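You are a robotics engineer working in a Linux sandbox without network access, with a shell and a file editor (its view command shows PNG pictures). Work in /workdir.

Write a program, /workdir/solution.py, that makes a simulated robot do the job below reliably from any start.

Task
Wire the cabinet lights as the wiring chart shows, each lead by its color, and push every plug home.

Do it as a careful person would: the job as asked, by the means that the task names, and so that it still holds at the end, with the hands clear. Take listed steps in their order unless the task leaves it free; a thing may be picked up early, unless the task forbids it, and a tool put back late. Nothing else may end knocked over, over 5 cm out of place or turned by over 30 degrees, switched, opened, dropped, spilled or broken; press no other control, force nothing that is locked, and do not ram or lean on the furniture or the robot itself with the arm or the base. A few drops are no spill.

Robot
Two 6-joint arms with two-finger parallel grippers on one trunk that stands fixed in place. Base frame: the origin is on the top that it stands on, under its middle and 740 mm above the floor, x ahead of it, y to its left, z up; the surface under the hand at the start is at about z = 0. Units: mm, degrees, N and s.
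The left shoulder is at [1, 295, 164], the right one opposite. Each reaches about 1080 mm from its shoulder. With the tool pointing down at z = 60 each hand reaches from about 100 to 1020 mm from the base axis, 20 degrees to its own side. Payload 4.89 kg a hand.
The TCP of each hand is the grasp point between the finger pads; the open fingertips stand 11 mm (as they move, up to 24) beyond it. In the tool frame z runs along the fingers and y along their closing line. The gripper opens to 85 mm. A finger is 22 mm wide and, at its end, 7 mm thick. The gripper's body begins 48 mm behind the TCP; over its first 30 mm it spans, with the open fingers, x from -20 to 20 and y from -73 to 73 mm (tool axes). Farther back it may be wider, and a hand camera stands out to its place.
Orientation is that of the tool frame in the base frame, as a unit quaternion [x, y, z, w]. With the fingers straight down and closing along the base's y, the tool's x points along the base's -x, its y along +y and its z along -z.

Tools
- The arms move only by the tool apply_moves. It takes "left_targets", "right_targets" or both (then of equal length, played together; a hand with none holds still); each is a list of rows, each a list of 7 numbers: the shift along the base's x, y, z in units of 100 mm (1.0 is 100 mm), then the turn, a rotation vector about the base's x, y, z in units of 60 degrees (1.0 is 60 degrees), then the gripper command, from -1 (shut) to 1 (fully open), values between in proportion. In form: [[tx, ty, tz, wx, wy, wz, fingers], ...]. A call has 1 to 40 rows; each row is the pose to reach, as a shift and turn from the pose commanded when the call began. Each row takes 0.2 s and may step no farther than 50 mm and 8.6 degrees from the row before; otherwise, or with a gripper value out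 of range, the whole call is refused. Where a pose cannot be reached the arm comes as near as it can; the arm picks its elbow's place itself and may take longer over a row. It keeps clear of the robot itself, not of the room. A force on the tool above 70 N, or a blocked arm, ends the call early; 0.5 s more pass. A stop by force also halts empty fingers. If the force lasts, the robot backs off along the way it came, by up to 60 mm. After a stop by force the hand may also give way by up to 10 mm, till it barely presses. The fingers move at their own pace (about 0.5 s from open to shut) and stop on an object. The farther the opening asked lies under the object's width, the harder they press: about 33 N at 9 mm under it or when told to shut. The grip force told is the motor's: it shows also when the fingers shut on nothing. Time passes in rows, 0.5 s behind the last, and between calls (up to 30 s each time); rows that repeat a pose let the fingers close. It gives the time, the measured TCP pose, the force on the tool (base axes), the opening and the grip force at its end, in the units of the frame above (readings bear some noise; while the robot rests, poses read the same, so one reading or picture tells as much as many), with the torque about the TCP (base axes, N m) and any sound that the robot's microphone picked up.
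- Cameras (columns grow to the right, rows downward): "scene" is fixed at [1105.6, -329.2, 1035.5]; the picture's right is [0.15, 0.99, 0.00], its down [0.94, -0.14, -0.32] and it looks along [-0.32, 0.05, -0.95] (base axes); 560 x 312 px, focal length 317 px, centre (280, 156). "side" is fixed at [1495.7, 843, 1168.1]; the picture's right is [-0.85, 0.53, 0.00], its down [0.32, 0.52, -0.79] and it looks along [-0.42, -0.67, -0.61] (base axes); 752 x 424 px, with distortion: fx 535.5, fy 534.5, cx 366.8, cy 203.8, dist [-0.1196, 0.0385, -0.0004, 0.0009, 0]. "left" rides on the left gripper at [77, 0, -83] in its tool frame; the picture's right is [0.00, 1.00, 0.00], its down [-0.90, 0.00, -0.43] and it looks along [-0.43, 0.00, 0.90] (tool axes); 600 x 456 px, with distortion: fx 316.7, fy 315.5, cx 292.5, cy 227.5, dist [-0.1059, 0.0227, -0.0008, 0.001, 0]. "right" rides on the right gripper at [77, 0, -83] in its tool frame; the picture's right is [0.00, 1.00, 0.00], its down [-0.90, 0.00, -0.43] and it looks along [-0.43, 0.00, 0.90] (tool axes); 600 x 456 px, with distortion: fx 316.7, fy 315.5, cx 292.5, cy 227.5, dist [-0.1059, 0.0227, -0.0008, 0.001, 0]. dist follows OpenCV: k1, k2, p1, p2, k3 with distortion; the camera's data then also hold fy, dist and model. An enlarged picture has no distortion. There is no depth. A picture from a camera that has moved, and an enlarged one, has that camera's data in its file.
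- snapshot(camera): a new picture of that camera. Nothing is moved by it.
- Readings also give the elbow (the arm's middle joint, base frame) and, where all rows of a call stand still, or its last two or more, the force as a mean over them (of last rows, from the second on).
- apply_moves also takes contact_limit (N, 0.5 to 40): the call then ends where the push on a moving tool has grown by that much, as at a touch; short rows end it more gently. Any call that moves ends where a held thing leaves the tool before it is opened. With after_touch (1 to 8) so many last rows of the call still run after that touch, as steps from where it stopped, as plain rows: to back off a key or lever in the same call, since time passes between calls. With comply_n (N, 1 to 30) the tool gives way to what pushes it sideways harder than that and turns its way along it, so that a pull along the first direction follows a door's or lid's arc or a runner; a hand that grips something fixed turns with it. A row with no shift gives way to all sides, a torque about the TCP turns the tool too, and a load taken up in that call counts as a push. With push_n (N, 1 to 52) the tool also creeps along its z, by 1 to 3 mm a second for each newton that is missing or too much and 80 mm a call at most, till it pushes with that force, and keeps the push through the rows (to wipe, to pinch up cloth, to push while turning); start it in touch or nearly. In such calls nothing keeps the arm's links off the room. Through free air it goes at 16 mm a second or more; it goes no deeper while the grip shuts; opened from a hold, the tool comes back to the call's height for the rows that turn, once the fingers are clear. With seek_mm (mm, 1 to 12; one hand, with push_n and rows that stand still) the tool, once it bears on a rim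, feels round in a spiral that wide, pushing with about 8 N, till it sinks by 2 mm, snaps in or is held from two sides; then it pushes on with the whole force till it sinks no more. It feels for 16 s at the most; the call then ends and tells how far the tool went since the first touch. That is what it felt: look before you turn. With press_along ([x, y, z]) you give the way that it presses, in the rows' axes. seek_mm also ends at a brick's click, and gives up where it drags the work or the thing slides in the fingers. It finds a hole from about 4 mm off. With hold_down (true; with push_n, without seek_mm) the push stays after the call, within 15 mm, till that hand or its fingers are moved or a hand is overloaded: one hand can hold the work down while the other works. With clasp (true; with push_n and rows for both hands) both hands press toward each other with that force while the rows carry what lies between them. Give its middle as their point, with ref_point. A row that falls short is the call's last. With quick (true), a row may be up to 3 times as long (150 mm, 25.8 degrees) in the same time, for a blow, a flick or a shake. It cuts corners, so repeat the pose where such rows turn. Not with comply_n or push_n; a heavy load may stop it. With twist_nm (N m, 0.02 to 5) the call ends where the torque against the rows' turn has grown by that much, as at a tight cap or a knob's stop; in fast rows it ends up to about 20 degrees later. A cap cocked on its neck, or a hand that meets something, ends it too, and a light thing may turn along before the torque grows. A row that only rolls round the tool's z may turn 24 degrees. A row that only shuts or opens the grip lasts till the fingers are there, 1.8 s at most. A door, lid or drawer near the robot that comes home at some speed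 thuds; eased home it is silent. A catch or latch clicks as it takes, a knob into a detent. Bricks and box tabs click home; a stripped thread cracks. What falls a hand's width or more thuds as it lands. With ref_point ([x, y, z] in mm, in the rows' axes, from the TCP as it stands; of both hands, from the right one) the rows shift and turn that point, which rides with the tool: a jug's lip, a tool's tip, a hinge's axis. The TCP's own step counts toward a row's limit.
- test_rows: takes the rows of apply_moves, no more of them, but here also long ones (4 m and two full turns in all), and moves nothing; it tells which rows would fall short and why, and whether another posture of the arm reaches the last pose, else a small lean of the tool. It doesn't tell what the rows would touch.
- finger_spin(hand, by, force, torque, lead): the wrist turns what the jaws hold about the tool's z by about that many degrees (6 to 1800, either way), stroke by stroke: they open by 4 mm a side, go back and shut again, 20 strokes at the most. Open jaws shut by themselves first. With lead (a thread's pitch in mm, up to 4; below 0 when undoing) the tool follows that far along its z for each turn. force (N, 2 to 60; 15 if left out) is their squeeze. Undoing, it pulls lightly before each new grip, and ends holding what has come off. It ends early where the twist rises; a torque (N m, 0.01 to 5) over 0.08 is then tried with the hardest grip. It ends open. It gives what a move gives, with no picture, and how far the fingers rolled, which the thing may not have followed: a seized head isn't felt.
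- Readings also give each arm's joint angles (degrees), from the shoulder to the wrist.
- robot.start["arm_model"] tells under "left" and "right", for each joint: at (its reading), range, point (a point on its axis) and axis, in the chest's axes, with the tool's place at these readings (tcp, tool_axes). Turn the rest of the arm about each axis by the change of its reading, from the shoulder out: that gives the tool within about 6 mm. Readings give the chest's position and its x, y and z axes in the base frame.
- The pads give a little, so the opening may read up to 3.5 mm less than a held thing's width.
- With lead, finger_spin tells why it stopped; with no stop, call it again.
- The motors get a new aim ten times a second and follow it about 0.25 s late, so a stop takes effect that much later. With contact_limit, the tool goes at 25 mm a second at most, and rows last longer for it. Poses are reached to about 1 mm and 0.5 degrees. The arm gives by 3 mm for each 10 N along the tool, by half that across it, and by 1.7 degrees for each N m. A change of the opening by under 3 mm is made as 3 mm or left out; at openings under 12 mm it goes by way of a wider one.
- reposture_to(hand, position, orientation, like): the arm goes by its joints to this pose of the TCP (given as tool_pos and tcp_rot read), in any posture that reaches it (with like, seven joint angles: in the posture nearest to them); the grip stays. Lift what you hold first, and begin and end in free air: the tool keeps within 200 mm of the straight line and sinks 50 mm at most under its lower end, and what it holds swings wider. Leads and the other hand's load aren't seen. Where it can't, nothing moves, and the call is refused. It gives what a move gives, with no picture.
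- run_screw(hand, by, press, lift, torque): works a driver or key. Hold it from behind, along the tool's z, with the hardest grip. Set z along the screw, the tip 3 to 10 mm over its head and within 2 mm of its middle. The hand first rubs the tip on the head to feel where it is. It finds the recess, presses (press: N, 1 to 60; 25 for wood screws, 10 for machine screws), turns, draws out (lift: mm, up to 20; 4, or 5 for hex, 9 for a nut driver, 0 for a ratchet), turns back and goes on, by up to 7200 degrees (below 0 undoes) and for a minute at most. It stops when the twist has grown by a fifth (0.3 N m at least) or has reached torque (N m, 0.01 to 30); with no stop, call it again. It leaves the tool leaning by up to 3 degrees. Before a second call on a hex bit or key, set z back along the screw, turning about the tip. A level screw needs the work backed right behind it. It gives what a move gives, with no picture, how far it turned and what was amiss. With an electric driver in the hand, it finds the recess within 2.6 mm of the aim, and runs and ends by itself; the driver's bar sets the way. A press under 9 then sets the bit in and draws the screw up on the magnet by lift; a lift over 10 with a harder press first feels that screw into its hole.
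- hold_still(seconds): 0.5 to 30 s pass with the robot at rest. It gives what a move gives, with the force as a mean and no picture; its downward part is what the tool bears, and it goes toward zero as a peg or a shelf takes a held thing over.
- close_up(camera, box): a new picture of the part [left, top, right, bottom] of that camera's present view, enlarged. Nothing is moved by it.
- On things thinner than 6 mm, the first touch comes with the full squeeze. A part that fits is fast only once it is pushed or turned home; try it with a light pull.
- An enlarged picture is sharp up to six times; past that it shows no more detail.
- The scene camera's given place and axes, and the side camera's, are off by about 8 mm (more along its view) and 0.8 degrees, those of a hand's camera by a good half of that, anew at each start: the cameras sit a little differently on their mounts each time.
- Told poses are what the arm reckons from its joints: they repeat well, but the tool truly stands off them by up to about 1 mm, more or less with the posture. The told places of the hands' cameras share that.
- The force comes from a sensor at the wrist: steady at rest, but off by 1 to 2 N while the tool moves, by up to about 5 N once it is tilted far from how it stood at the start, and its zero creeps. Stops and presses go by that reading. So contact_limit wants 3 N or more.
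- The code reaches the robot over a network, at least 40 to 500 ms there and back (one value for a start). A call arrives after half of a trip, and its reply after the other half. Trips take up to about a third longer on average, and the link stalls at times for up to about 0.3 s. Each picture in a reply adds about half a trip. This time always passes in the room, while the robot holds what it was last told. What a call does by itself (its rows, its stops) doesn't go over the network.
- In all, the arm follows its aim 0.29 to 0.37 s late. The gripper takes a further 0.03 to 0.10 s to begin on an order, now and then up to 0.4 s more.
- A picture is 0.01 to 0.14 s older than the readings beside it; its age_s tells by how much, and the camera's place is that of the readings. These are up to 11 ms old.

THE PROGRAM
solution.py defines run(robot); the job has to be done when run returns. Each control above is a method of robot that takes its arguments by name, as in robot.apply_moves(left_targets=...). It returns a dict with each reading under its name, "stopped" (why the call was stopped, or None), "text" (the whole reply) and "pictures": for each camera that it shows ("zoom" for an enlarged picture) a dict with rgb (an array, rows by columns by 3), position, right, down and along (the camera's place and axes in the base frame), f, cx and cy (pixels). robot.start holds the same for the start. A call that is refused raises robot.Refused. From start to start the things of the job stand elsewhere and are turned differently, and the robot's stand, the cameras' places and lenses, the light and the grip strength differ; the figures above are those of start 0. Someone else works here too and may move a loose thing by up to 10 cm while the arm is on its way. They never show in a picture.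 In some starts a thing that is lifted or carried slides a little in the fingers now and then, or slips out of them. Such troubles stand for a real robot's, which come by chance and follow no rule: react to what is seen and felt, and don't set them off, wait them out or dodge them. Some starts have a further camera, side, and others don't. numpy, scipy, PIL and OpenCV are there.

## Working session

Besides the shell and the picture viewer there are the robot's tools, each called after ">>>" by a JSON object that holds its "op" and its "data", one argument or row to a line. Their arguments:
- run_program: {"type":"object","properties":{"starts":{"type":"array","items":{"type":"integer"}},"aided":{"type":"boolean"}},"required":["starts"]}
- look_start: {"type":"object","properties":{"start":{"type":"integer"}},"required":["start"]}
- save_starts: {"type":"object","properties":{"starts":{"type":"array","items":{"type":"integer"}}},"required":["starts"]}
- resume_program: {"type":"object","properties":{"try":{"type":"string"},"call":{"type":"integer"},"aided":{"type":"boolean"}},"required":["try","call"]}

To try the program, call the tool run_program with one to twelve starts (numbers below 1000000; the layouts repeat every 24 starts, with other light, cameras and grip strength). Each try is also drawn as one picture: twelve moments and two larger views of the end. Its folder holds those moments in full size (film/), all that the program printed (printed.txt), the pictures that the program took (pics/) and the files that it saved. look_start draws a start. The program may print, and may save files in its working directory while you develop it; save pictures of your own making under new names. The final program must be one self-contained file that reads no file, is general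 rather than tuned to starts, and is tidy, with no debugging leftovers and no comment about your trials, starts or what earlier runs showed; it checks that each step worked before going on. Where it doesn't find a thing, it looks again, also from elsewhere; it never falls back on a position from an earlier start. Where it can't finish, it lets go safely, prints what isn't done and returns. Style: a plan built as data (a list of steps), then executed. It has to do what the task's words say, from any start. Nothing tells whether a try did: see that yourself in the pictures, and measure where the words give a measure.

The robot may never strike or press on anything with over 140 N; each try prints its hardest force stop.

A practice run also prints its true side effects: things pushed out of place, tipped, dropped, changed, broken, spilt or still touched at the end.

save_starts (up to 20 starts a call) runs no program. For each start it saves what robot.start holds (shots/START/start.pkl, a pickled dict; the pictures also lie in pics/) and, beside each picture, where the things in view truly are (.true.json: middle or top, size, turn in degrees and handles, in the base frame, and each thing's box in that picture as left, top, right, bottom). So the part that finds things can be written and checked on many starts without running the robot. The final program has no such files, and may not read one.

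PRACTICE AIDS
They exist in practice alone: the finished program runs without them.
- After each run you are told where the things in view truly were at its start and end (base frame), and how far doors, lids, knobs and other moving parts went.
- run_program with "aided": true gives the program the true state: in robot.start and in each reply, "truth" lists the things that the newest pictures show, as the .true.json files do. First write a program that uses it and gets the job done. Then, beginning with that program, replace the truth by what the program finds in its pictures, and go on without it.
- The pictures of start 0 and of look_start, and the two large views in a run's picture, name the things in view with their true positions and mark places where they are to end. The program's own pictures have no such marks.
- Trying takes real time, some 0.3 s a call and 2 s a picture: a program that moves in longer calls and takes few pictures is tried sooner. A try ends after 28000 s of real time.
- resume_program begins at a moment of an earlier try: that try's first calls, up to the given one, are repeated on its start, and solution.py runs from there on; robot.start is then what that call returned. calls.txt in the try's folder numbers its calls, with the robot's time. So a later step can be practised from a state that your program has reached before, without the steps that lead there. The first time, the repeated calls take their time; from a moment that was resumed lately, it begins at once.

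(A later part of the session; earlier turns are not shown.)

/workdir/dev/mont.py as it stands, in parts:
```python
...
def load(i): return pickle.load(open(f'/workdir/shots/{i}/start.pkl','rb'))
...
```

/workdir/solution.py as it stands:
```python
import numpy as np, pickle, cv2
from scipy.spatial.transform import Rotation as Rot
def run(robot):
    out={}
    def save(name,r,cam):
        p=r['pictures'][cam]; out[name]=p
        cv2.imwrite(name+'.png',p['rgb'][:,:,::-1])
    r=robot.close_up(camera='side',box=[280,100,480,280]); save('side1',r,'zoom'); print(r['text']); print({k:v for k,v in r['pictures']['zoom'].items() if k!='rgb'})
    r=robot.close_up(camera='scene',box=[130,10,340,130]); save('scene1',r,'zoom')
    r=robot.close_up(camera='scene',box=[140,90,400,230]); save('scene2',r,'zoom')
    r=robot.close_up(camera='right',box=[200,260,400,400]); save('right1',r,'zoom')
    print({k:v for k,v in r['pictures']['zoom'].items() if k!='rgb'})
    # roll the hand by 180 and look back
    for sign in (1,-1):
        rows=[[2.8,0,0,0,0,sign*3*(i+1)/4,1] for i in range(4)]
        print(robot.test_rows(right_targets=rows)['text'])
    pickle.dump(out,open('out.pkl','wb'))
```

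>>> {"op": "run_program", "data": {
  "starts": [0],
  "aided": true
}}

```text
start 0: the program ran to its end; ended at 3 s after 6 calls; force stops 0; side effects: none; picture: runs/003_start0/film.png
truly, at the start (base frame, mm): red light lead middle [834.0, -633.0, 3.0]; red plug middle [714.0, -628.0, 7.0], turned 64.0 degrees; red plug middle [756.0, -542.0, 7.0], turned 64.0 degrees; yellow light lead middle [873.0, -419.0, 3.0]; yellow plug middle [754.0, -435.0, 7.0], turned 74.0 degrees; yellow plug middle [781.0, -342.0, 7.0], turned 74.0 degrees; blue light lead middle [916.0, -250.0, 3.0]; blue plug middle [798.0, -267.0, 7.0], turned 74.0 degrees; blue plug middle [824.0, -174.0, 7.0], turned 74.0 degrees; green light lead middle [844.0, 41.0, 3.0]; green plug middle [756.0, -38.0, 7.0], turned 109.0 degrees; green plug middle [723.0, 52.0, 7.0], turned 109.0 degrees; wiring chart middle [459.0, -456.0, 133.0], turned 86.0 degrees; contents label middle [660.0, 195.0, 75.0], turned 90.0 degrees; label feeder middle [634.0, 195.0, 38.0], turned 90.0 degrees; shelf pin tub middle [755.0, 135.0, 17.0], turned 90.0 degrees
truly, at the end (base frame, mm): red light lead middle [834.0, -633.0, 3.0]; red plug middle [714.0, -628.0, 7.0], turned 64.0 degrees; red plug middle [756.0, -542.0, 7.0], turned 64.0 degrees; yellow light lead middle [873.0, -419.0, 3.0]; yellow plug middle [754.0, -435.0, 7.0], turned 74.0 degrees; yellow plug middle [781.0, -342.0, 7.0], turned 74.0 degrees; blue light lead middle [916.0, -250.0, 3.0]; blue plug middle [798.0, -267.0, 7.0], turned 74.0 degrees; blue plug middle [824.0, -174.0, 7.0], turned 74.0 degrees; green light lead middle [844.0, 41.0, 3.0]; green plug middle [756.0, -38.0, 7.0], turned 109.0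 degrees; green plug middle [723.0, 52.0, 7.0], turned 109.0 degrees; wiring chart middle [459.0, -456.0, 133.0], turned 86.0 degrees; contents label middle [660.0, 195.0, 75.0], turned 90.0 degrees; label feeder middle [634.0, 195.0, 38.0], turned 90.0 degrees; shelf pin tub middle [755.0, 135.0, 17.0], turned 90.0 degrees
2.31 times; it has an f, cx and cy of its own
{'position': array([1495.7,  843. , 1168.1]), 'right': array([-0.8482,  0.5297,  0.    ]), 'down': array([ 0.3235,  0.518 , -0.7919]), 'along': array([-0.4194, -0.6717, -0.6107]), 'f': 1238.3, 'cx': 345.1, 'cy': 242.6, 'age_s': 0.032}
{'position': array([ 460.4, -454.6,  368.9]), 'right': array([0.0021, 1.    , 0.0035]), 'down': array([ 0.9034, -0.0034,  0.4289]), 'along': array([ 0.4289,  0.0023, -0.9034]), 'f': 909.5, 'cx': 277.6, 'cy': -80.5, 'age_s': 0.043}
right hand would fall short: row 4 (row 4: joint 6 at its end (1 is at the shoulder); short by 2.0 mm and 18.0 degrees; another posture of the arm reaches the last pose)
every row is in reach
```

```bash
cd /workdir; ls -R runs/003_start0; cat runs/003_start0/calls.txt; cat runs/003_start0/printed.txt
```

```text
runs/003_start0:
calls.txt
film
film.png
out.pkl
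pics
printed.txt
right1.png
scene1.png
scene2.png
side1.png
solution.py

runs/003_start0/film:
00_0s.png
01_0s.png
02_0s.png
03_0s.png
04_0s.png
05_0s.png
06_3s.png
07_3s.png
08_3s.png
09_3s.png
10_3s.png
11_3s.png

runs/003_start0/pics:
000_left.json
000_left.png
000_right.json
000_right.png
000_scene.json
000_scene.png
000_side.json
000_side.png
001_zoom.json
001_zoom.png
002_zoom.json
002_zoom.png
003_zoom.json
003_zoom.png
004_zoom.json
004_zoom.png
1 0.2 s close_up
2 0.8 s close_up
3 1.3 s close_up
4 1.9 s close_up
5 2.4 s test_rows
6 2.8 s test_rows
2.31 times; it has an f, cx and cy of its own
{'position': array([1495.7,  843. , 1168.1]), 'right': array([-0.8482,  0.5297,  0.    ]), 'down': array([ 0.3235,  0.518 , -0.7919]), 'along': array([-0.4194, -0.6717, -0.6107]), 'f': 1238.3, 'cx': 345.1, 'cy': 242.6, 'age_s': 0.032}
{'position': array([ 460.4, -454.6,  368.9]), 'right': array([0.0021, 1.    , 0.0035]), 'down': array([ 0.9034, -0.0034,  0.4289]), 'along': array([ 0.4289,  0.0023, -0.9034]), 'f': 909.5, 'cx': 277.6, 'cy': -80.5, 'age_s': 0.043}
right hand would fall short: row 4 (row 4: joint 6 at its end (1 is at the shoulder); short by 2.0 mm and 18.0 degrees; another posture of the arm reaches the last pose)
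every row is in reach
```

View /workdir/runs/003_start0/side1.png

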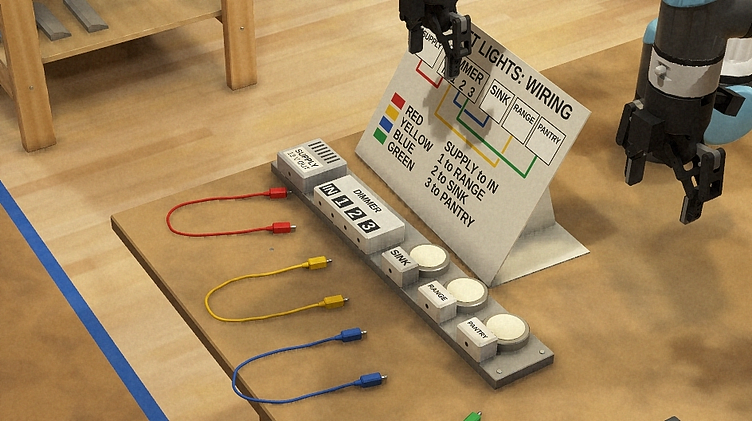

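View /workdir/runs/003_start0/scene1.png

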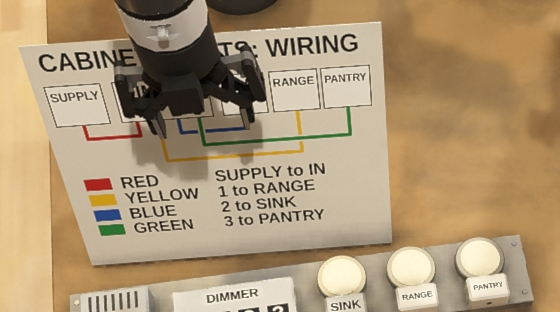

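View /workdir/runs/003_start0/scene2.png

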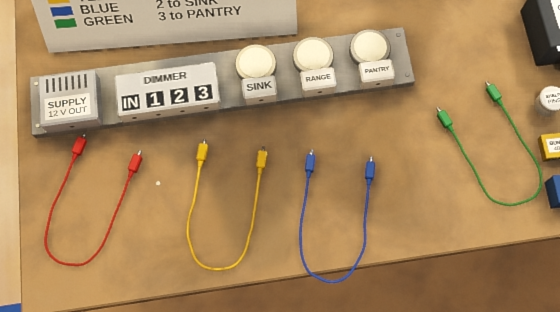

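View /workdir/runs/003_start0/right1.png

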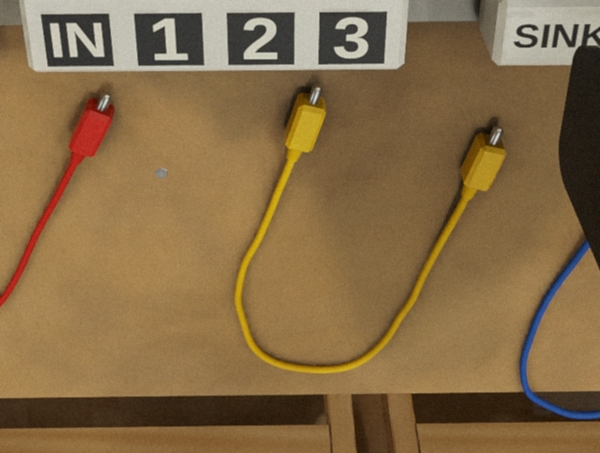

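```bash
cd /workdir; cat > dev/base.py <<'E'
import numpy as np, pickle, cv2, time
from scipy.spatial.transform import Rotation as Rot
DOWN=Rot.from_quat([0,1,0,0])
def ori(yaw,pitch=0,roll=0):
    return Rot.from_euler('z',yaw,degrees=True)*Rot.from_euler('y',pitch,degrees=True)*Rot.from_euler('x',roll,degrees=True)*DOWN
class Arm:
    def __init__(s,robot,side='right'):
        s.robot=robot; s.side=side; s.r=robot.start; s.g=s.r[side+'_opening']/42.5-1; s.g=min(s.g,1); s.sync()
    def sync(s):
        s.p=s.pos(); s.R=s.rot()
    def pos(s): return np.array(s.r[s.side+'_tool_pos'],float)
    def rot(s): return Rot.from_quat(s.r[s.side+'_tcp_rot'])
    def go(s,*ways,step=40,turn=8,hold=0,**kw):
        rows=[];p=s.p;R=s.R;g=s.g
        for w in ways:
            q=np.array(w[0],float) if w[0] is not None else p
            Q=w[1] if len(w)>1 and w[1] is not None else R
            if len(w)>2 and w[2] is not None: g=w[2]/42.5-1
            rv=(Q*R.inv()).as_rotvec()
            n=max(1,int(np.ceil(np.linalg.norm(q-p)/step)),int(np.ceil(np.degrees(np.linalg.norm(rv))/turn)))
            for i in range(1,n+1):
                rows.append((p+(q-p)*i/n,Rot.from_rotvec(rv*i/n)*R,g))
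            p=q;R=Q
        rows+=[rows[-1]]*hold
        while rows:
            k=0
            while k<min(40,len(rows)) and (rows[k][1]*s.R.inv()).magnitude()<2.9: k+=1
            part,rows=rows[:k],rows[k:]
            t=[[*map(float,(a-s.p)/100),*map(float,(b*s.R.inv()).as_rotvec(degrees=True)/60),float(c)] for a,b,c in part]
            s.r=s.robot.apply_moves(**{s.side+'_targets':t},**kw)
            s.p,s.R,s.g=part[-1]
            if s.r['stopped']:
                print('STOPPED',s.r['stopped']); s.sync(); break
        e=s.pos()-s.p
        print('t',s.r['time_s'],'pos',s.pos(),'err',e.round(1),(s.rot()*s.R.inv()).as_rotvec(degrees=True).round(2),'F',s.r[s.side+'_contact_force'],'M',s.r[s.side+'_moment'],'open',s.r[s.side+'_opening'],s.r[s.side+'_gripper_force'],'j',s.r[s.side+'_joint angles'],list(s.r.get('pictures',{})))
        return s.r
OUT={}
def save(name,r,cam):
    p=dict(r['pictures'][cam]); p['read']={k:v for k,v in r.items() if k!='pictures'}; OUT[name]=p
    cv2.imwrite(name+'.png',p['rgb'][:,:,::-1]); pickle.dump(OUT,open('out.pkl','wb'))
def plugs(r):
    for t in r.get('truth',[]):
        if 'plug' in t['name']: print('   ',t)
E
cat > dev/e1.py <<'E'
def run(robot):
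    a=Arm(robot)
    r=a.go(([620,-455,330],ori(0)),([760,-455,300],ori(0)));print(r['text']); plugs(r)
    save('a',robot.snapshot(camera='right'),'right')
    r=a.go(([800,-470,260],ori(-90)),([790,-500,200],ori(-175)))
    save('b',robot.snapshot(camera='right'),'right')
    r=a.go(([760,-480,80],ori(-175)))
    save('c',robot.snapshot(camera='right'),'right')
    save('c2',robot.close_up(camera='right',box=[200,100,400,252]),'zoom')
    r=a.go(([770,-300,90],ori(-165)))
    save('d',robot.snapshot(camera='right'),'right')
    r=a.go(([770,-435,100],ori(-90)),([760,-437,60],ori(-16)))
    save('e',robot.snapshot(camera='right'),'right')
    save('e2',robot.close_up(camera='right',box=[230,170,360,270]),'zoom')
E
cat dev/base.py dev/e1.py > solution.py
```

```text
(no output)
```

>>> {"op": "run_program", "data": {
  "starts": [0],
  "aided": true
}}

```text
start 0: the program ran to its end; ended at 22 s after 13 calls; force stops 0; side effects: none; picture: runs/004_start0/film.png
truly, at the start (base frame, mm): red light lead middle [834.0, -633.0, 3.0]; red plug middle [714.0, -628.0, 7.0], turned 64.0 degrees; red plug middle [756.0, -542.0, 7.0], turned 64.0 degrees; yellow light lead middle [873.0, -419.0, 3.0]; yellow plug middle [754.0, -435.0, 7.0], turned 74.0 degrees; yellow plug middle [781.0, -342.0, 7.0], turned 74.0 degrees; blue light lead middle [916.0, -250.0, 3.0]; blue plug middle [798.0, -267.0, 7.0], turned 74.0 degrees; blue plug middle [824.0, -174.0, 7.0], turned 74.0 degrees; green light lead middle [844.0, 41.0, 3.0]; green plug middle [756.0, -38.0, 7.0], turned 109.0 degrees; green plug middle [723.0, 52.0, 7.0], turned 109.0 degrees; wiring chart middle [459.0, -456.0, 133.0], turned 86.0 degrees; contents label middle [660.0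, 195.0, 75.0], turned 90.0 degrees; label feeder middle [634.0, 195.0, 38.0], turned 90.0 degrees; shelf pin tub middle [755.0, 135.0, 17.0], turned 90.0 degrees
truly, at the end (base frame, mm): red light lead middle [834.0, -633.0, 3.0]; red plug middle [714.0, -628.0, 7.0], turned 64.0 degrees; red plug middle [756.0, -542.0, 7.0], turned 64.0 degrees; yellow light lead middle [873.0, -419.0, 3.0]; yellow plug middle [754.0, -435.0, 7.0], turned 74.0 degrees; yellow plug middle [781.0, -342.0, 7.0], turned 74.0 degrees; blue light lead middle [916.0, -250.0, 3.0]; blue plug middle [798.0, -267.0, 7.0], turned 74.0 degrees; blue plug middle [824.0, -174.0, 7.0], turned 74.0 degrees; green light lead middle [844.0, 41.0, 3.0]; green plug middle [756.0, -38.0, 7.0], turned 109.0 degrees; green plug middle [723.0, 52.0, 7.0], turned 109.0 degrees; wiring chart middle [459.0, -456.0, 133.0], turned 86.0 degrees; contents label middle [660.0, 195.0, 75.0], turned 90.0 degrees; label feeder middle [634.0, 195.0, 38.0], turned 90.0 degrees; shelf pin tub middle [755.0, 135.0, 17.0], turned 90.0 degrees
 0.0, 0.0]
left_contact_force: [0.1, -0.1, 0.0]
left_moment: [0.01, 0.01, 0.0]
left_opening: 85.1
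left_gripper_force: 0.1
left_joint angles: [25.1, 16.8, 0.0, 71.0, 87.9, 90.0, 25.1]
left_elbow: [168.0, 361.0, 570.9]
right_tool_pos: [759.7, -454.5, 299.4]
right_tcp_rot: [0.001, 1.0, 0.0, -0.001]
right_contact_force: [-0.5, -0.2, -0.4]
right_moment: [0.04, -0.09, -0.02]
right_opening: 85.1
right_gripper_force: 0.0
right_joint angles: [-13.9, 27.4, 0.0, 62.5, 89.9, 90.0, -13.7]
right_elbow: [252.1, -460.0, 540.9]
right joints allow a turn about the tool's z of: [190.0, -160.0]
chest position: [-0.1, 0.0, 163.9]
chest axes: [[1.0, 0.0001, 0.0], [-0.0001, 1.0, 0.0], [0.0, 0.0, 1.0]]
    {'name': 'red plug', 'centre': [714.0, -628.0, 7.0], 'size': [14.0, 14.0, 48.0], 'yaw': 64.0, 'tilt': 90, 'foot_top_z': [0.0, 14.0]}
    {'name': 'red plug', 'centre': [756.0, -542.0, 7.0], 'size': [14.0, 14.0, 48.0], 'yaw': 64.0, 'tilt': 90, 'foot_top_z': [0.0, 14.0]}
    {'name': 'yellow plug', 'centre': [754.0, -435.0, 7.0], 'size': [14.0, 14.0, 48.0], 'yaw': 74.0, 'tilt': 90, 'foot_top_z': [0.0, 14.0]}
    {'name': 'yellow plug', 'centre': [781.0, -342.0, 7.0], 'size': [14.0, 14.0, 48.0], 'yaw': 74.0, 'tilt': 90, 'foot_top_z': [0.0, 14.0]}
    {'name': 'blue plug', 'centre': [798.0, -267.0, 7.0], 'size': [14.0, 14.0, 48.0], 'yaw': 74.0, 'tilt': 90, 'foot_top_z': [0.0, 14.0]}
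    {'name': 'blue plug', 'centre': [824.0, -174.0, 7.0], 'size': [14.0, 14.0, 48.0], 'yaw': 74.0, 'tilt': 90, 'foot_top_z': [0.0, 14.0]}
    {'name': 'green plug', 'centre': [756.0, -38.0, 7.0], 'size': [14.0, 14.0, 48.0], 'yaw': 109.0, 'tilt': 90, 'foot_top_z': [0.0, 14.0]}
    {'name': 'green plug', 'centre': [723.0, 52.0, 7.0], 'size': [14.0, 14.0, 48.0], 'yaw': 109.0, 'tilt': 90, 'foot_top_z': [0.0, 14.0]}
t 9.5 pos [ 789.7 -500.4  200. ] err [-0.3 -0.4  0. ] [-0.01  0.23 -0.19] F [-0.1, 0.1, 0.4] M [0.01, -0.01, 0.0] open 85.1 0.2 j [-16.8, 34.0, 0.0, 66.9, 100.7, 90.1, 158.4] []
t 11.9 pos [ 759.6 -479.9   80. ] err [-0.4  0.1  0. ] [-0.12  0.22 -0.19] F [0.3, 0.1, 0.6] M [-0.01, 0.04, 0.0] open 85.1 0.0 j [-15.9, 35.4, 0.0, 83.3, 118.5, 90.1, 159.3] []
t 15.1 pos [ 770. -300.   90.] err [0. 0. 0.] [ 0.1   0.13 -0.07] F [-0.2, -0.5, 0.4] M [0.09, -0.05, 0.0] open 85.1 0.1 j [-1.2, 36.9, 0.0, 79.0, 115.8, 89.9, 163.9] []
t 20.7 pos [ 759.7 -437.1   59.7] err [-0.3 -0.1 -0.3] [-0.13 -0.1   0.13] F [-0.1, 0.2, 0.3] M [-0.03, -0.01, 0.01] open 85.1 0.0 j [-12.4, 36.4, 0.0, 85.1, 121.5, 90.1, 3.5] []
```

```bash
cd /workdir; cat > dev/tile.py <<'E'
import sys,cv2,numpy as np
out=sys.argv[1]; n=int(sys.argv[2]); sc=float(sys.argv[3])
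ims=[]
for f in sys.argv[4:]:
    im=cv2.imread(f); im=cv2.resize(im,None,fx=sc,fy=sc,interpolation=cv2.INTER_AREA if sc<1 else cv2.INTER_CUBIC)
    cv2.putText(im,'/'.join(f.split('/')[-3:]).replace('runs/','').replace('.png',''),(3,14),0,0.45,(255,0,255),1,cv2.LINE_AA); ims.append(im)
H=max(i.shape[0] for i in ims);W=max(i.shape[1] for i in ims)
ims=[cv2.copyMakeBorder(i,0,H-i.shape[0],0,W-i.shape[1],0) for i in ims]
while len(ims)%n: ims.append(ims[0]*0)
cv2.imwrite(out,np.vstack([np.hstack(ims[k:k+n]) for k in range(0,len(ims),n)]))
E
python3 dev/tile.py dev/t.png 3 1 runs/004_start0/{a,b,c,c2,d,e}.png; head -30 runs/004_start0/printed.txt | cut -c1-250
```

```text
t 2.3 pos [ 759.7 -454.5  299.4] err [-0.3  0.5 -0.6] [ 0.    0.11 -0.11] F [-0.5, -0.2, -0.4] M [0.04, -0.09, -0.02] open 85.1 0.0 j [-13.9, 27.4, 0.0, 62.5, 89.9, 90.0, -13.7] []
time_s: 2.3
left_tool_pos: [560.0, 37.7, 344.0]
left_tcp_rot: [0.0, 1.0, 0.0, 0.0]
left_contact_force: [0.1, -0.1, 0.0]
left_moment: [0.01, 0.01, 0.0]
left_opening: 85.1
left_gripper_force: 0.1
left_joint angles: [25.1, 16.8, 0.0, 71.0, 87.9, 90.0, 25.1]
left_elbow: [168.0, 361.0, 570.9]
right_tool_pos: [759.7, -454.5, 299.4]
right_tcp_rot: [0.001, 1.0, 0.0, -0.001]
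right_contact_force: [-0.5, -0.2, -0.4]
right_moment: [0.04, -0.09, -0.02]
right_opening: 85.1
right_gripper_force: 0.0
right_joint angles: [-13.9, 27.4, 0.0, 62.5, 89.9, 90.0, -13.7]
right_elbow: [252.1, -460.0, 540.9]
right joints allow a turn about the tool's z of: [190.0, -160.0]
chest position: [-0.1, 0.0, 163.9]
chest axes: [[1.0, 0.0001, 0.0], [-0.0001, 1.0, 0.0], [0.0, 0.0, 1.0]]
    {'name': 'red plug', 'centre': [714.0, -628.0, 7.0], 'size': [14.0, 14.0, 48.0], 'yaw': 64.0, 'tilt': 90, 'foot_top_z': [0.0, 14.0]}
    {'name': 'red plug', 'centre': [756.0, -542.0, 7.0], 'size': [14.0, 14.0, 48.0], 'yaw': 64.0, 'tilt': 90, 'foot_top_z': [0.0, 14.0]}
    {'name': 'yellow plug', 'centre': [754.0, -435.0, 7.0], 'size': [14.0, 14.0, 48.0], 'yaw': 74.0, 'tilt': 90, 'foot_top_z': [0.0, 14.0]}
    {'name': 'yellow plug', 'centre': [781.0, -342.0, 7.0], 'size': [14.0, 14.0, 48.0], 'yaw': 74.0, 'tilt': 90, 'foot_top_z': [0.0, 14.0]}
    {'name': 'blue plug', 'centre': [798.0, -267.0, 7.0], 'size': [14.0, 14.0, 48.0], 'yaw': 74.0, 'tilt': 90, 'foot_top_z': [0.0, 14.0]}
    {'name': 'blue plug', 'centre': [824.0, -174.0, 7.0], 'size': [14.0, 14.0, 48.0], 'yaw': 74.0, 'tilt': 90, 'foot_top_z': [0.0, 14.0]}
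    {'name': 'green plug', 'centre': [756.0, -38.0, 7.0], 'size': [14.0, 14.0, 48.0], 'yaw': 109.0, 'tilt': 90, 'foot_top_z': [0.0, 14.0]}
    {'name': 'green plug', 'centre': [723.0, 52.0, 7.0], 'size': [14.0, 14.0, 48.0], 'yaw': 109.0, 'tilt': 90, 'foot_top_z': [0.0, 14.0]}
t 9.5 pos [ 789.7 -500.4  200. ] err [-0.3 -0.4  0. ] [-0.01  0.23 -0.19] F [-0.1, 0.1, 0.4] M [0.01, -0.01, 0.0] open 85.1 0.2 j [-16.8, 34.0, 0.0, 66.9, 100.7, 90.1, 158.4] []
```

View /workdir/dev/t.png

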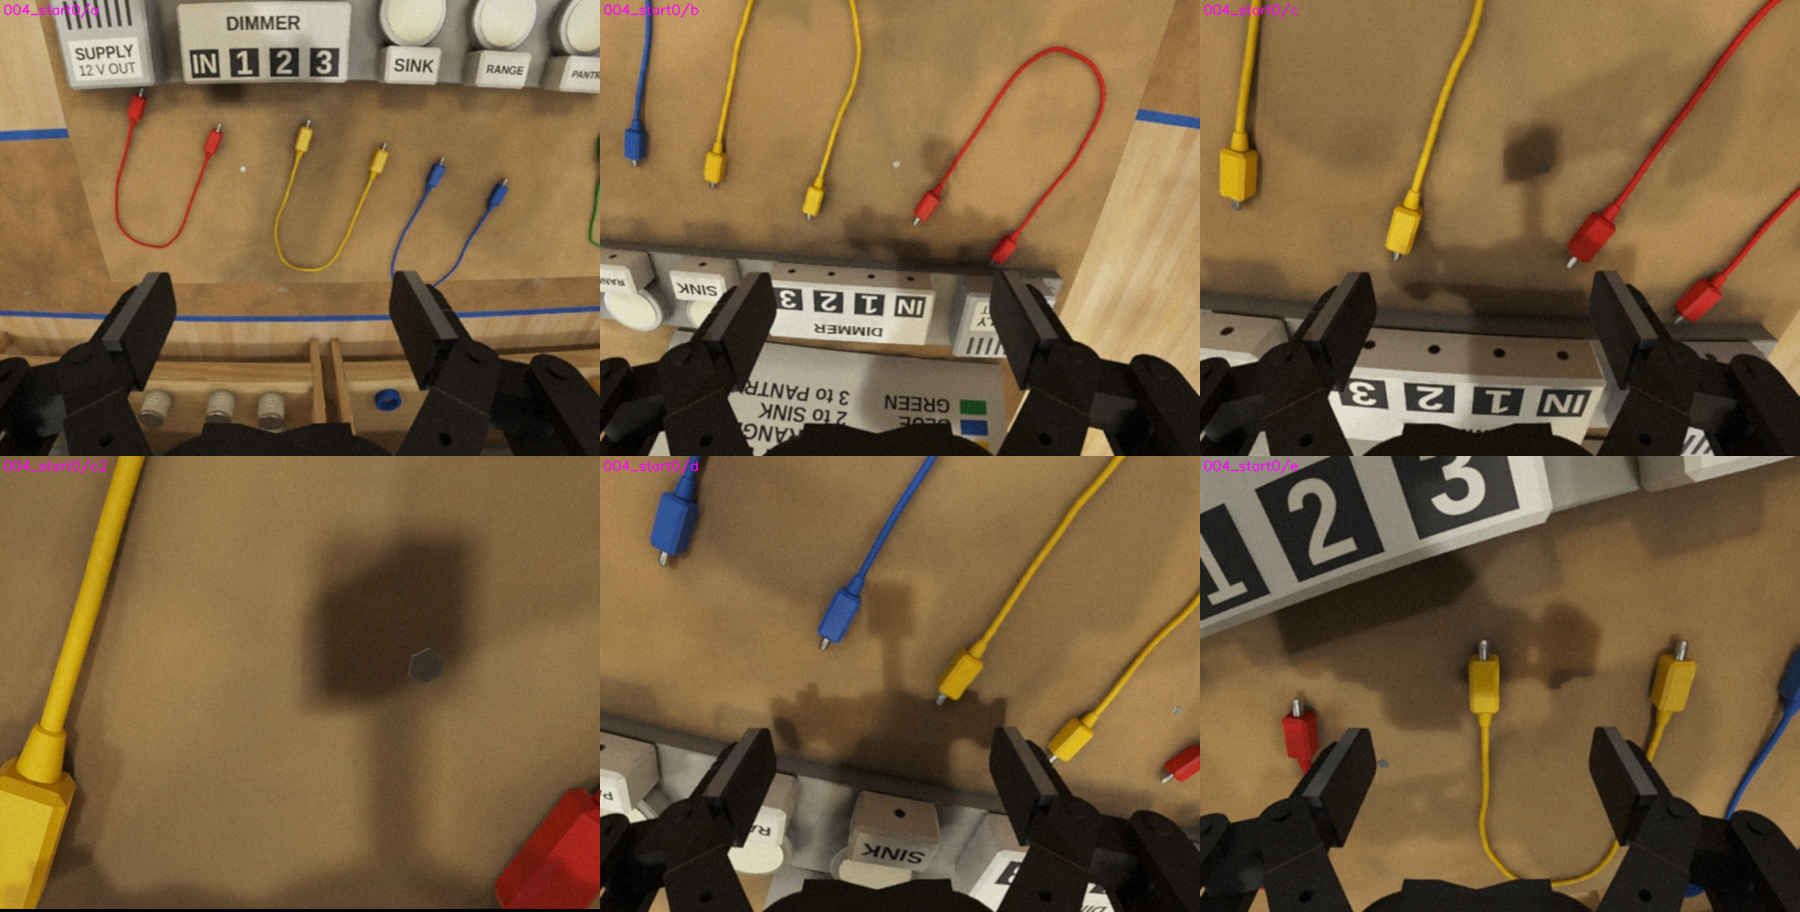

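View /workdir/runs/004_start0/e2.png

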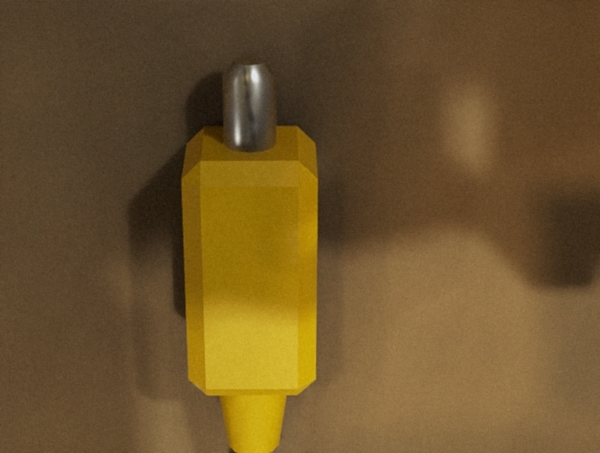

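```bash
cd /workdir; cat > dev/e2.py <<'E'
def run(robot):
    a=Arm(robot); k=[0]
    def snap(*boxes):
        save('v%02d'%k[0],robot.snapshot(camera='right'),'right')
        for j,b in enumerate(boxes): save('v%02d_%d'%(k[0],j),robot.close_up(camera='right',box=b),'zoom')
        k[0]+=1
    a.go(([620,-455,330],ori(0)),([660,-455,300],ori(0))); snap()
    a.go(([720,-455,250],ori(0,30))); snap()
    a.go(([720,-520,120],ori(0))); snap()
    a.go(([720,-400,120],ori(-30))); snap()
    a.go(([720,-280,120],ori(0))); snap()
    a.go(([720,-180,120],ori(0))); snap()
    a.go(([750,-280,130],ori(-90))); snap()
    a.go(([750,-460,130],ori(-90))); snap()
    a.go(([750,-600,130],ori(-90))); snap()
    a.go(([740,-600,100],ori(-175,-20))); snap()
    a.go(([740,-480,100],ori(-175,-20))); snap()
    a.go(([740,-300,100],ori(-165,-20))); snap()
    a.go(([740,-200,100],ori(-155,-10))); snap()
    a.go(([720,-470,90],ori(-170,0))); snap()
    a.go(([820,-470,50],ori(-170,-30))); snap()
    a.go(([760,-437,120],ori(-90)),([760,-437,100],ori(0),40),hold=3); snap([180,200,420,382])
    a.go((None,None,24),hold=3); snap([180,200,420,382])
    a.go((None,None,0),hold=3); snap([180,200,420,382])
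E
cat dev/base.py dev/e2.py > solution.py
```

```text
(no output)
```

>>> {"op": "run_program", "data": {
  "starts": [0]
}}

```text
start 0: the program ran to its end; ended at 56 s after 40 calls; force stops 0; side effects: none; picture: runs/005_start0/film.png
truly, at the start (base frame, mm): red light lead middle [834.0, -633.0, 3.0]; red plug middle [714.0, -628.0, 7.0], turned 64.0 degrees; red plug middle [756.0, -542.0, 7.0], turned 64.0 degrees; yellow light lead middle [873.0, -419.0, 3.0]; yellow plug middle [754.0, -435.0, 7.0], turned 74.0 degrees; yellow plug middle [781.0, -342.0, 7.0], turned 74.0 degrees; blue light lead middle [916.0, -250.0, 3.0]; blue plug middle [798.0, -267.0, 7.0], turned 74.0 degrees; blue plug middle [824.0, -174.0, 7.0], turned 74.0 degrees; green light lead middle [844.0, 41.0, 3.0]; green plug middle [756.0, -38.0, 7.0], turned 109.0 degrees; green plug middle [723.0, 52.0, 7.0], turned 109.0 degrees; wiring chart middle [459.0, -456.0, 133.0], turned 86.0 degrees; contents label middle [660.0, 195.0, 75.0], turned 90.0 degrees; label feeder middle [634.0, 195.0, 38.0], turned 90.0 degrees; shelf pin tub middle [755.0, 135.0, 17.0], turned 90.0 degrees
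truly, at the end (base frame, mm): red light lead middle [834.0, -633.0, 3.0]; red plug middle [714.0, -628.0, 7.0], turned 64.0 degrees; red plug middle [756.0, -542.0, 7.0], turned 64.0 degrees; yellow light lead middle [873.0, -419.0, 3.0]; yellow plug middle [754.0, -435.0, 7.0], turned 74.0 degrees; yellow plug middle [781.0, -342.0, 7.0], turned 74.0 degrees; blue light lead middle [916.0, -250.0, 3.0]; blue plug middle [798.0, -267.0, 7.0], turned 74.0 degrees; blue plug middle [824.0, -174.0, 7.0], turned 74.0 degrees; green light lead middle [844.0, 41.0, 3.0]; green plug middle [756.0, -38.0, 7.0], turned 109.0 degrees; green plug middle [723.0, 52.0, 7.0], turned 109.0 degrees; wiring chart middle [460.0, -455.0, 133.0], turned 86.0 degrees; contents label middle [660.0, 195.0, 75.0], turned 90.0 degrees; label feeder middle [634.0, 195.0, 38.0], turned 90.0 degrees; shelf pin tub middle [755.0, 135.0, 17.0], turned 90.0 degrees
.5 pos [ 720.1 -280.3  120.3] err [ 0.1 -0.3  0.3] [-0.23  0.23  0.11] F [-0.2, -0.2, 0.1] M [0.04, -0.03, -0.01] open 85.1 0.2 j [0.6, 29.5, 0.0, 86.3, 115.7, 90.2, 0.4] []
t 13.7 pos [ 719.9 -179.9  119.9] err [-0.1  0.1 -0.1] [-0.23  0.23  0.11] F [-0.1, -0.5, 0.1] M [0.08, -0.04, -0.03] open 85.1 0.0 j [9.1, 33.0, 0.0, 80.7, 113.5, 90.2, 9.0] []
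t 17.7 pos [ 749.9 -280.1  130. ] err [-0.1 -0.1  0. ] [ 0.08  0.24 -0.08] F [0.4, 0.7, 0.0] M [-0.12, 0.07, -0.01] open 85.1 0.1 j [0.5, 32.7, 0.0, 79.8, 112.2, 89.9, 90.6] []
t 20.3 pos [ 749.5 -460.3  129.7] err [-0.5 -0.3 -0.3] [ 0.16  0.16 -0.  ] F [-0.3, 0.1, -0.1] M [-0.02, -0.03, 0.02] open 85.1 0.0 j [-14.6, 31.0, 0.0, 82.5, 113.3, 89.8, 75.4] []
t 22.7 pos [ 749.7 -600.3  130. ] err [-0.3 -0.3  0. ] [ 0.16  0.16 -0.  ] F [-0.2, 0.4, -0.4] M [-0.05, -0.02, 0.0] open 85.1 0.0 j [-25.5, 33.9, 0.0, 77.8, 111.4, 89.9, 64.5] []
t 26.5 pos [ 739.7 -600.1  100.2] err [-0.3 -0.1  0.2] [-0.07  0.17 -0.1 ] F [-0.2, 0.4, 0.5] M [-0.03, -0.06, 0.01] open 85.1 0.2 j [-22.7, 44.7, 0.0, 61.3, 87.9, 99.2, 153.9] []
t 29.8 pos [ 739.6 -481.    99.7] err [-0.4 -1.  -0.3] [-0.05  0.17  0.01] F [0.0, -0.4, -0.2] M [0.08, -0.02, -0.04] open 85.1 0.0 j [-14.1, 42.1, 0.0, 65.6, 88.5, 96.5, 162.0] []
t 32.3 pos [ 739.4 -300.7   99.7] err [-0.6 -0.7 -0.3] [-0.17  0.19  0.08] F [0.1, -0.2, -0.1] M [0.06, -0.01, -0.03] open 85.1 0.0 j [0.5, 43.3, 0.0, 63.4, 87.2, 95.0, 166.3] []
t 34.5 pos [ 739.5 -200.8  100.1] err [-0.5 -0.8  0.1] [-0.15  0.07 -0.07] F [-0.6, -0.2, 0.2] M [0.06, -0.13, -0.02] open 85.1 0.1 j [8.1, 40.5, 0.0, 69.1, 100.0, 93.0, 163.5] []
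t 38.5 pos [ 720.  -469.6   90.4] err [0.  0.4 0.4] [ 0.11  0.01 -0.24] F [0.0, 0.2, 0.3] M [-0.02, 0.0, -0.02] open 85.1 0.0 j [-16.0, 29.8, 0.0, 90.9, 120.7, 90.0, 154.2] []
t 40.9 pos [ 820.2 -470.2   54.3] err [ 0.2 -0.2  4.3] [-0.04 -0.45 -0.12] F [-0.5, 0.0, 0.3] M [0.02, -0.09, -0.01] open 85.1 0.0 j [-10.7, 66.0, 0.0, 27.8, 65.9, 100.0, 162.0] []
t 48.7 pos [ 759.7 -436.9  100.2] err [-0.3  0.1  0.2] [-0.11 -0.11 -0.11] F [-0.1, 0.0, 0.5] M [0.02, -0.01, 0.0] open 40.9 0.0 j [-12.4, 33.7, 0.0, 82.8, 116.6, 90.1, -12.3] []
t 51.9 pos [ 759.7 -436.9  100.2] err [-0.3  0.1  0.2] [-0.11 -0.11 -0.11] F [0.1, 0.1, 0.7] M [0.01, 0.0, 0.01] open 23.5 0.0 j [-12.4, 33.7, 0.0, 82.8, 116.6, 90.1, -12.3] []
t 55.1 pos [ 759.7 -436.9  100.2] err [-0.3  0.1  0.2] [-0.11 -0.11 -0.11] F [0.0, 0.1, 0.5] M [-0.01, 0.0, 0.0] open 0.0 27.0 j [-12.4, 33.7, 0.0, 82.8, 116.6, 90.1, -12.3] []
```

```bash
cd /workdir; python3 dev/tile.py dev/t.png 4 0.75 runs/005_start0/v??.png runs/005_start0/v15_0.png runs/005_start0/v17_0.png
```

```text
(no output)
```

View /workdir/dev/t.png

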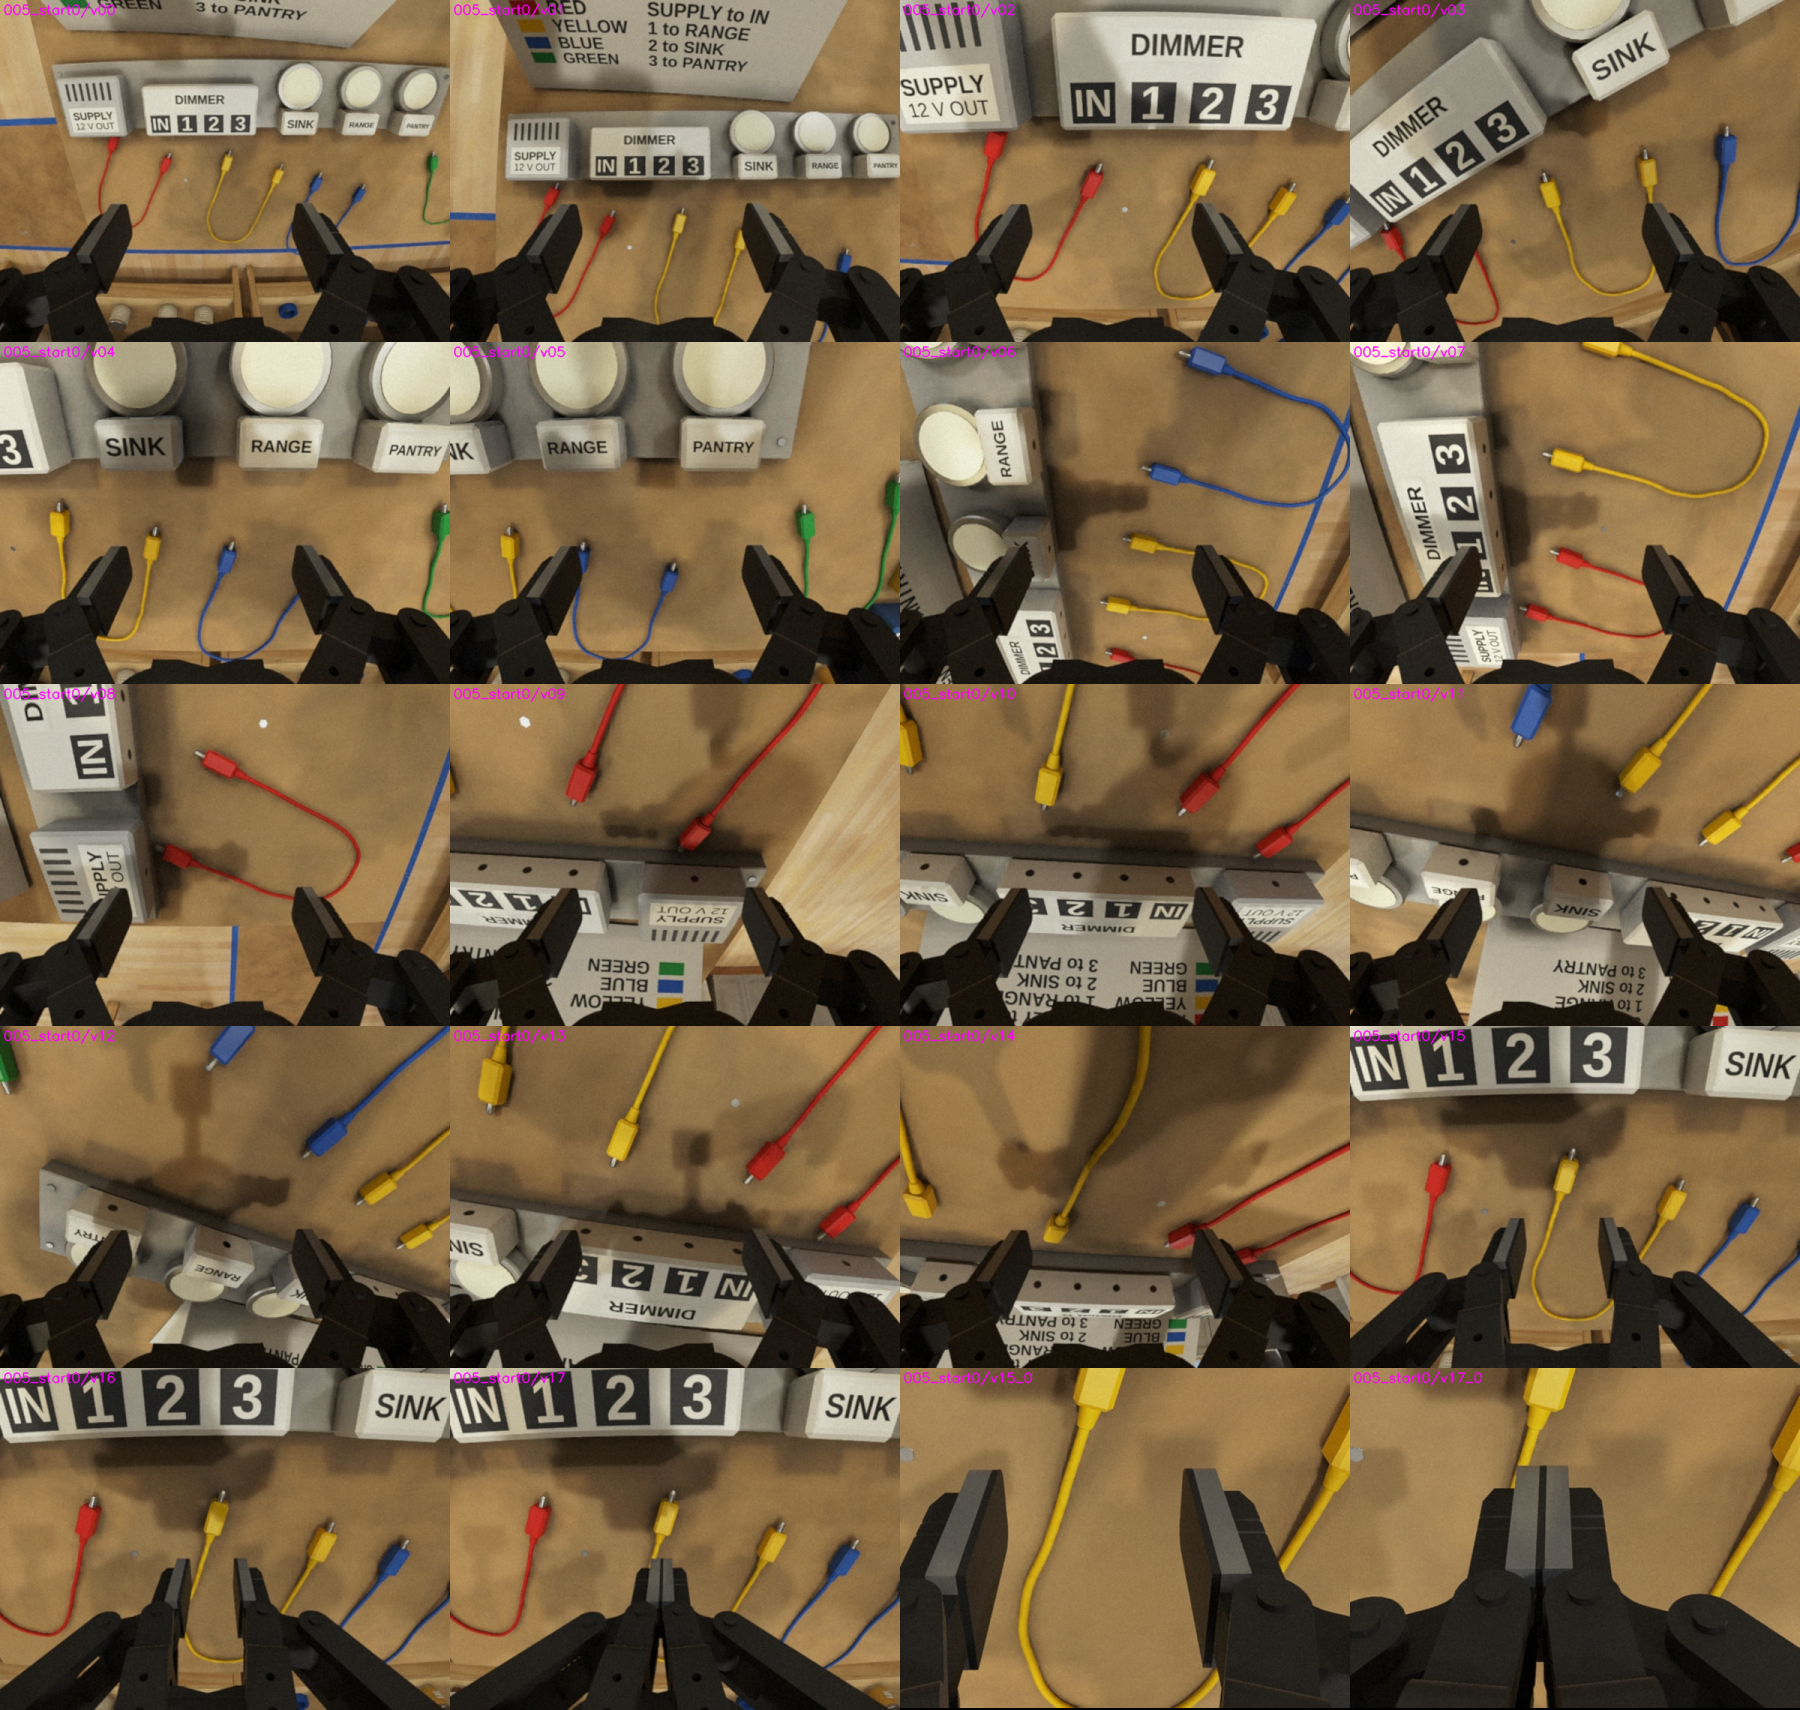

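```bash
cd /workdir; cat > dev/cam.py <<'E'
import numpy as np, cv2, pickle
from scipy.spatial.transform import Rotation as Rot
from scipy.optimize import least_squares
class View:
    def __init__(s,p):
        s.rgb=p['rgb']; s.c0=np.array(p['position'],float)
        s.R0=Rot.from_matrix(np.array([p['right'],p['down'],p['along']]).T).as_matrix()
        s.f=np.array([p['f'],p.get('fy',p['f'])]); s.pp=np.array([p['cx'],p['cy']]); s.k=np.array(p.get('dist',np.zeros(5)),float)
        s.set(np.zeros(6))
    def set(s,m):
        s.c=s.c0+s.R0@m[:3]; s.R=s.R0@Rot.from_rotvec(m[3:6],degrees=True).as_matrix(); return s
    def proj(s,P):
        q=(np.asarray(P,float)-s.c)@s.R; x=q[...,0]/q[...,2]; y=q[...,1]/q[...,2]
        k1,k2,p1,p2,k3=s.k; r2=x*x+y*y; d=1+r2*(k1+r2*(k2+r2*k3))
        return np.stack([x*d+2*p1*x*y+p2*(r2+2*x*x),y*d+p1*(r2+2*y*y)+2*p2*x*y],-1)*s.f+s.pp
    def ray(s,uv):
        uv=np.asarray(uv,float); K=np.array([[s.f[0],0,s.pp[0]],[0,s.f[1],s.pp[1]],[0,0,1]])
        n=cv2.undistortPointsIter(uv.reshape(-1,1,2),K,s.k,None,None,(3,30,1e-9)).reshape(uv.shape)
        return np.concatenate([n,np.ones(n.shape[:-1]+(1,))],-1)@s.R.T
    def onz(s,uv,z):
        d=s.ray(uv); return s.c+d*((z-s.c[2])/d[...,2])[...,None]
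    def sample(s,P,img=None):
        uv=s.proj(P).astype(np.float32)
        return cv2.remap(s.rgb if img is None else img,uv[...,0],uv[...,1],cv2.INTER_LINEAR)
def grid(o,u,v,nu,nv):
    return np.asarray(o,float)+np.arange(nv)[:,None,None]*np.asarray(v,float)+np.arange(nu)[None,:,None]*np.asarray(u,float)
E
cat > dev/g1.py <<'E'
from cam import *
O=pickle.load(open('../runs/005_start0/out.pkl','rb'))
V={k:View(p) for k,p in O.items() if len(k)==3}
def tri(obs):
    A=np.zeros((3,3));b=np.zeros(3)
    for k,uv in obs:
        d=V[k].ray(np.array(uv)/0.75); d/=np.linalg.norm(d); M=np.eye(3)-np.outer(d,d); A+=M;b+=M@V[k].c
    return np.linalg.solve(A,b)
print('sq2',tri([('v00',(213,124)),('v02',(1211-900,104)),('v07',(1460-1350,503-342)),('v10',(1079-900,906-684))]))
print('hole2',tri([('v10',(1076-900,875-684)),('v14',(1077-900,1286-1026)),('v13',(638-450,1238-1026)),('v07',(1492-1350,499-342))]))
E
cd dev; python3 g1.py
```

```text
sq2 [ 667.75462177 -456.98624611   45.42393768]
hole2 [ 689.33021386 -451.44825559   30.5538484 ]
```

```bash
cd /workdir/dev; cat > g2.py <<'E'
from cam import *
O=pickle.load(open('../runs/005_start0/out.pkl','rb'))
V={k:View(p) for k,p in O.items() if len(k)==3}
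def rect(v,z,res=0.5):
    G=grid([580,-700,z],[0,res,0],[res,0,0],int(620/res),int(140/res)); return v.sample(G)
cv2.imwrite('t.png',np.vstack([rect(V[k],45.4) for k in ['v00','v02','v04','v07','v10']])[:,:,::-1])
E
python3 g2.py
```

```text
(no output)
```

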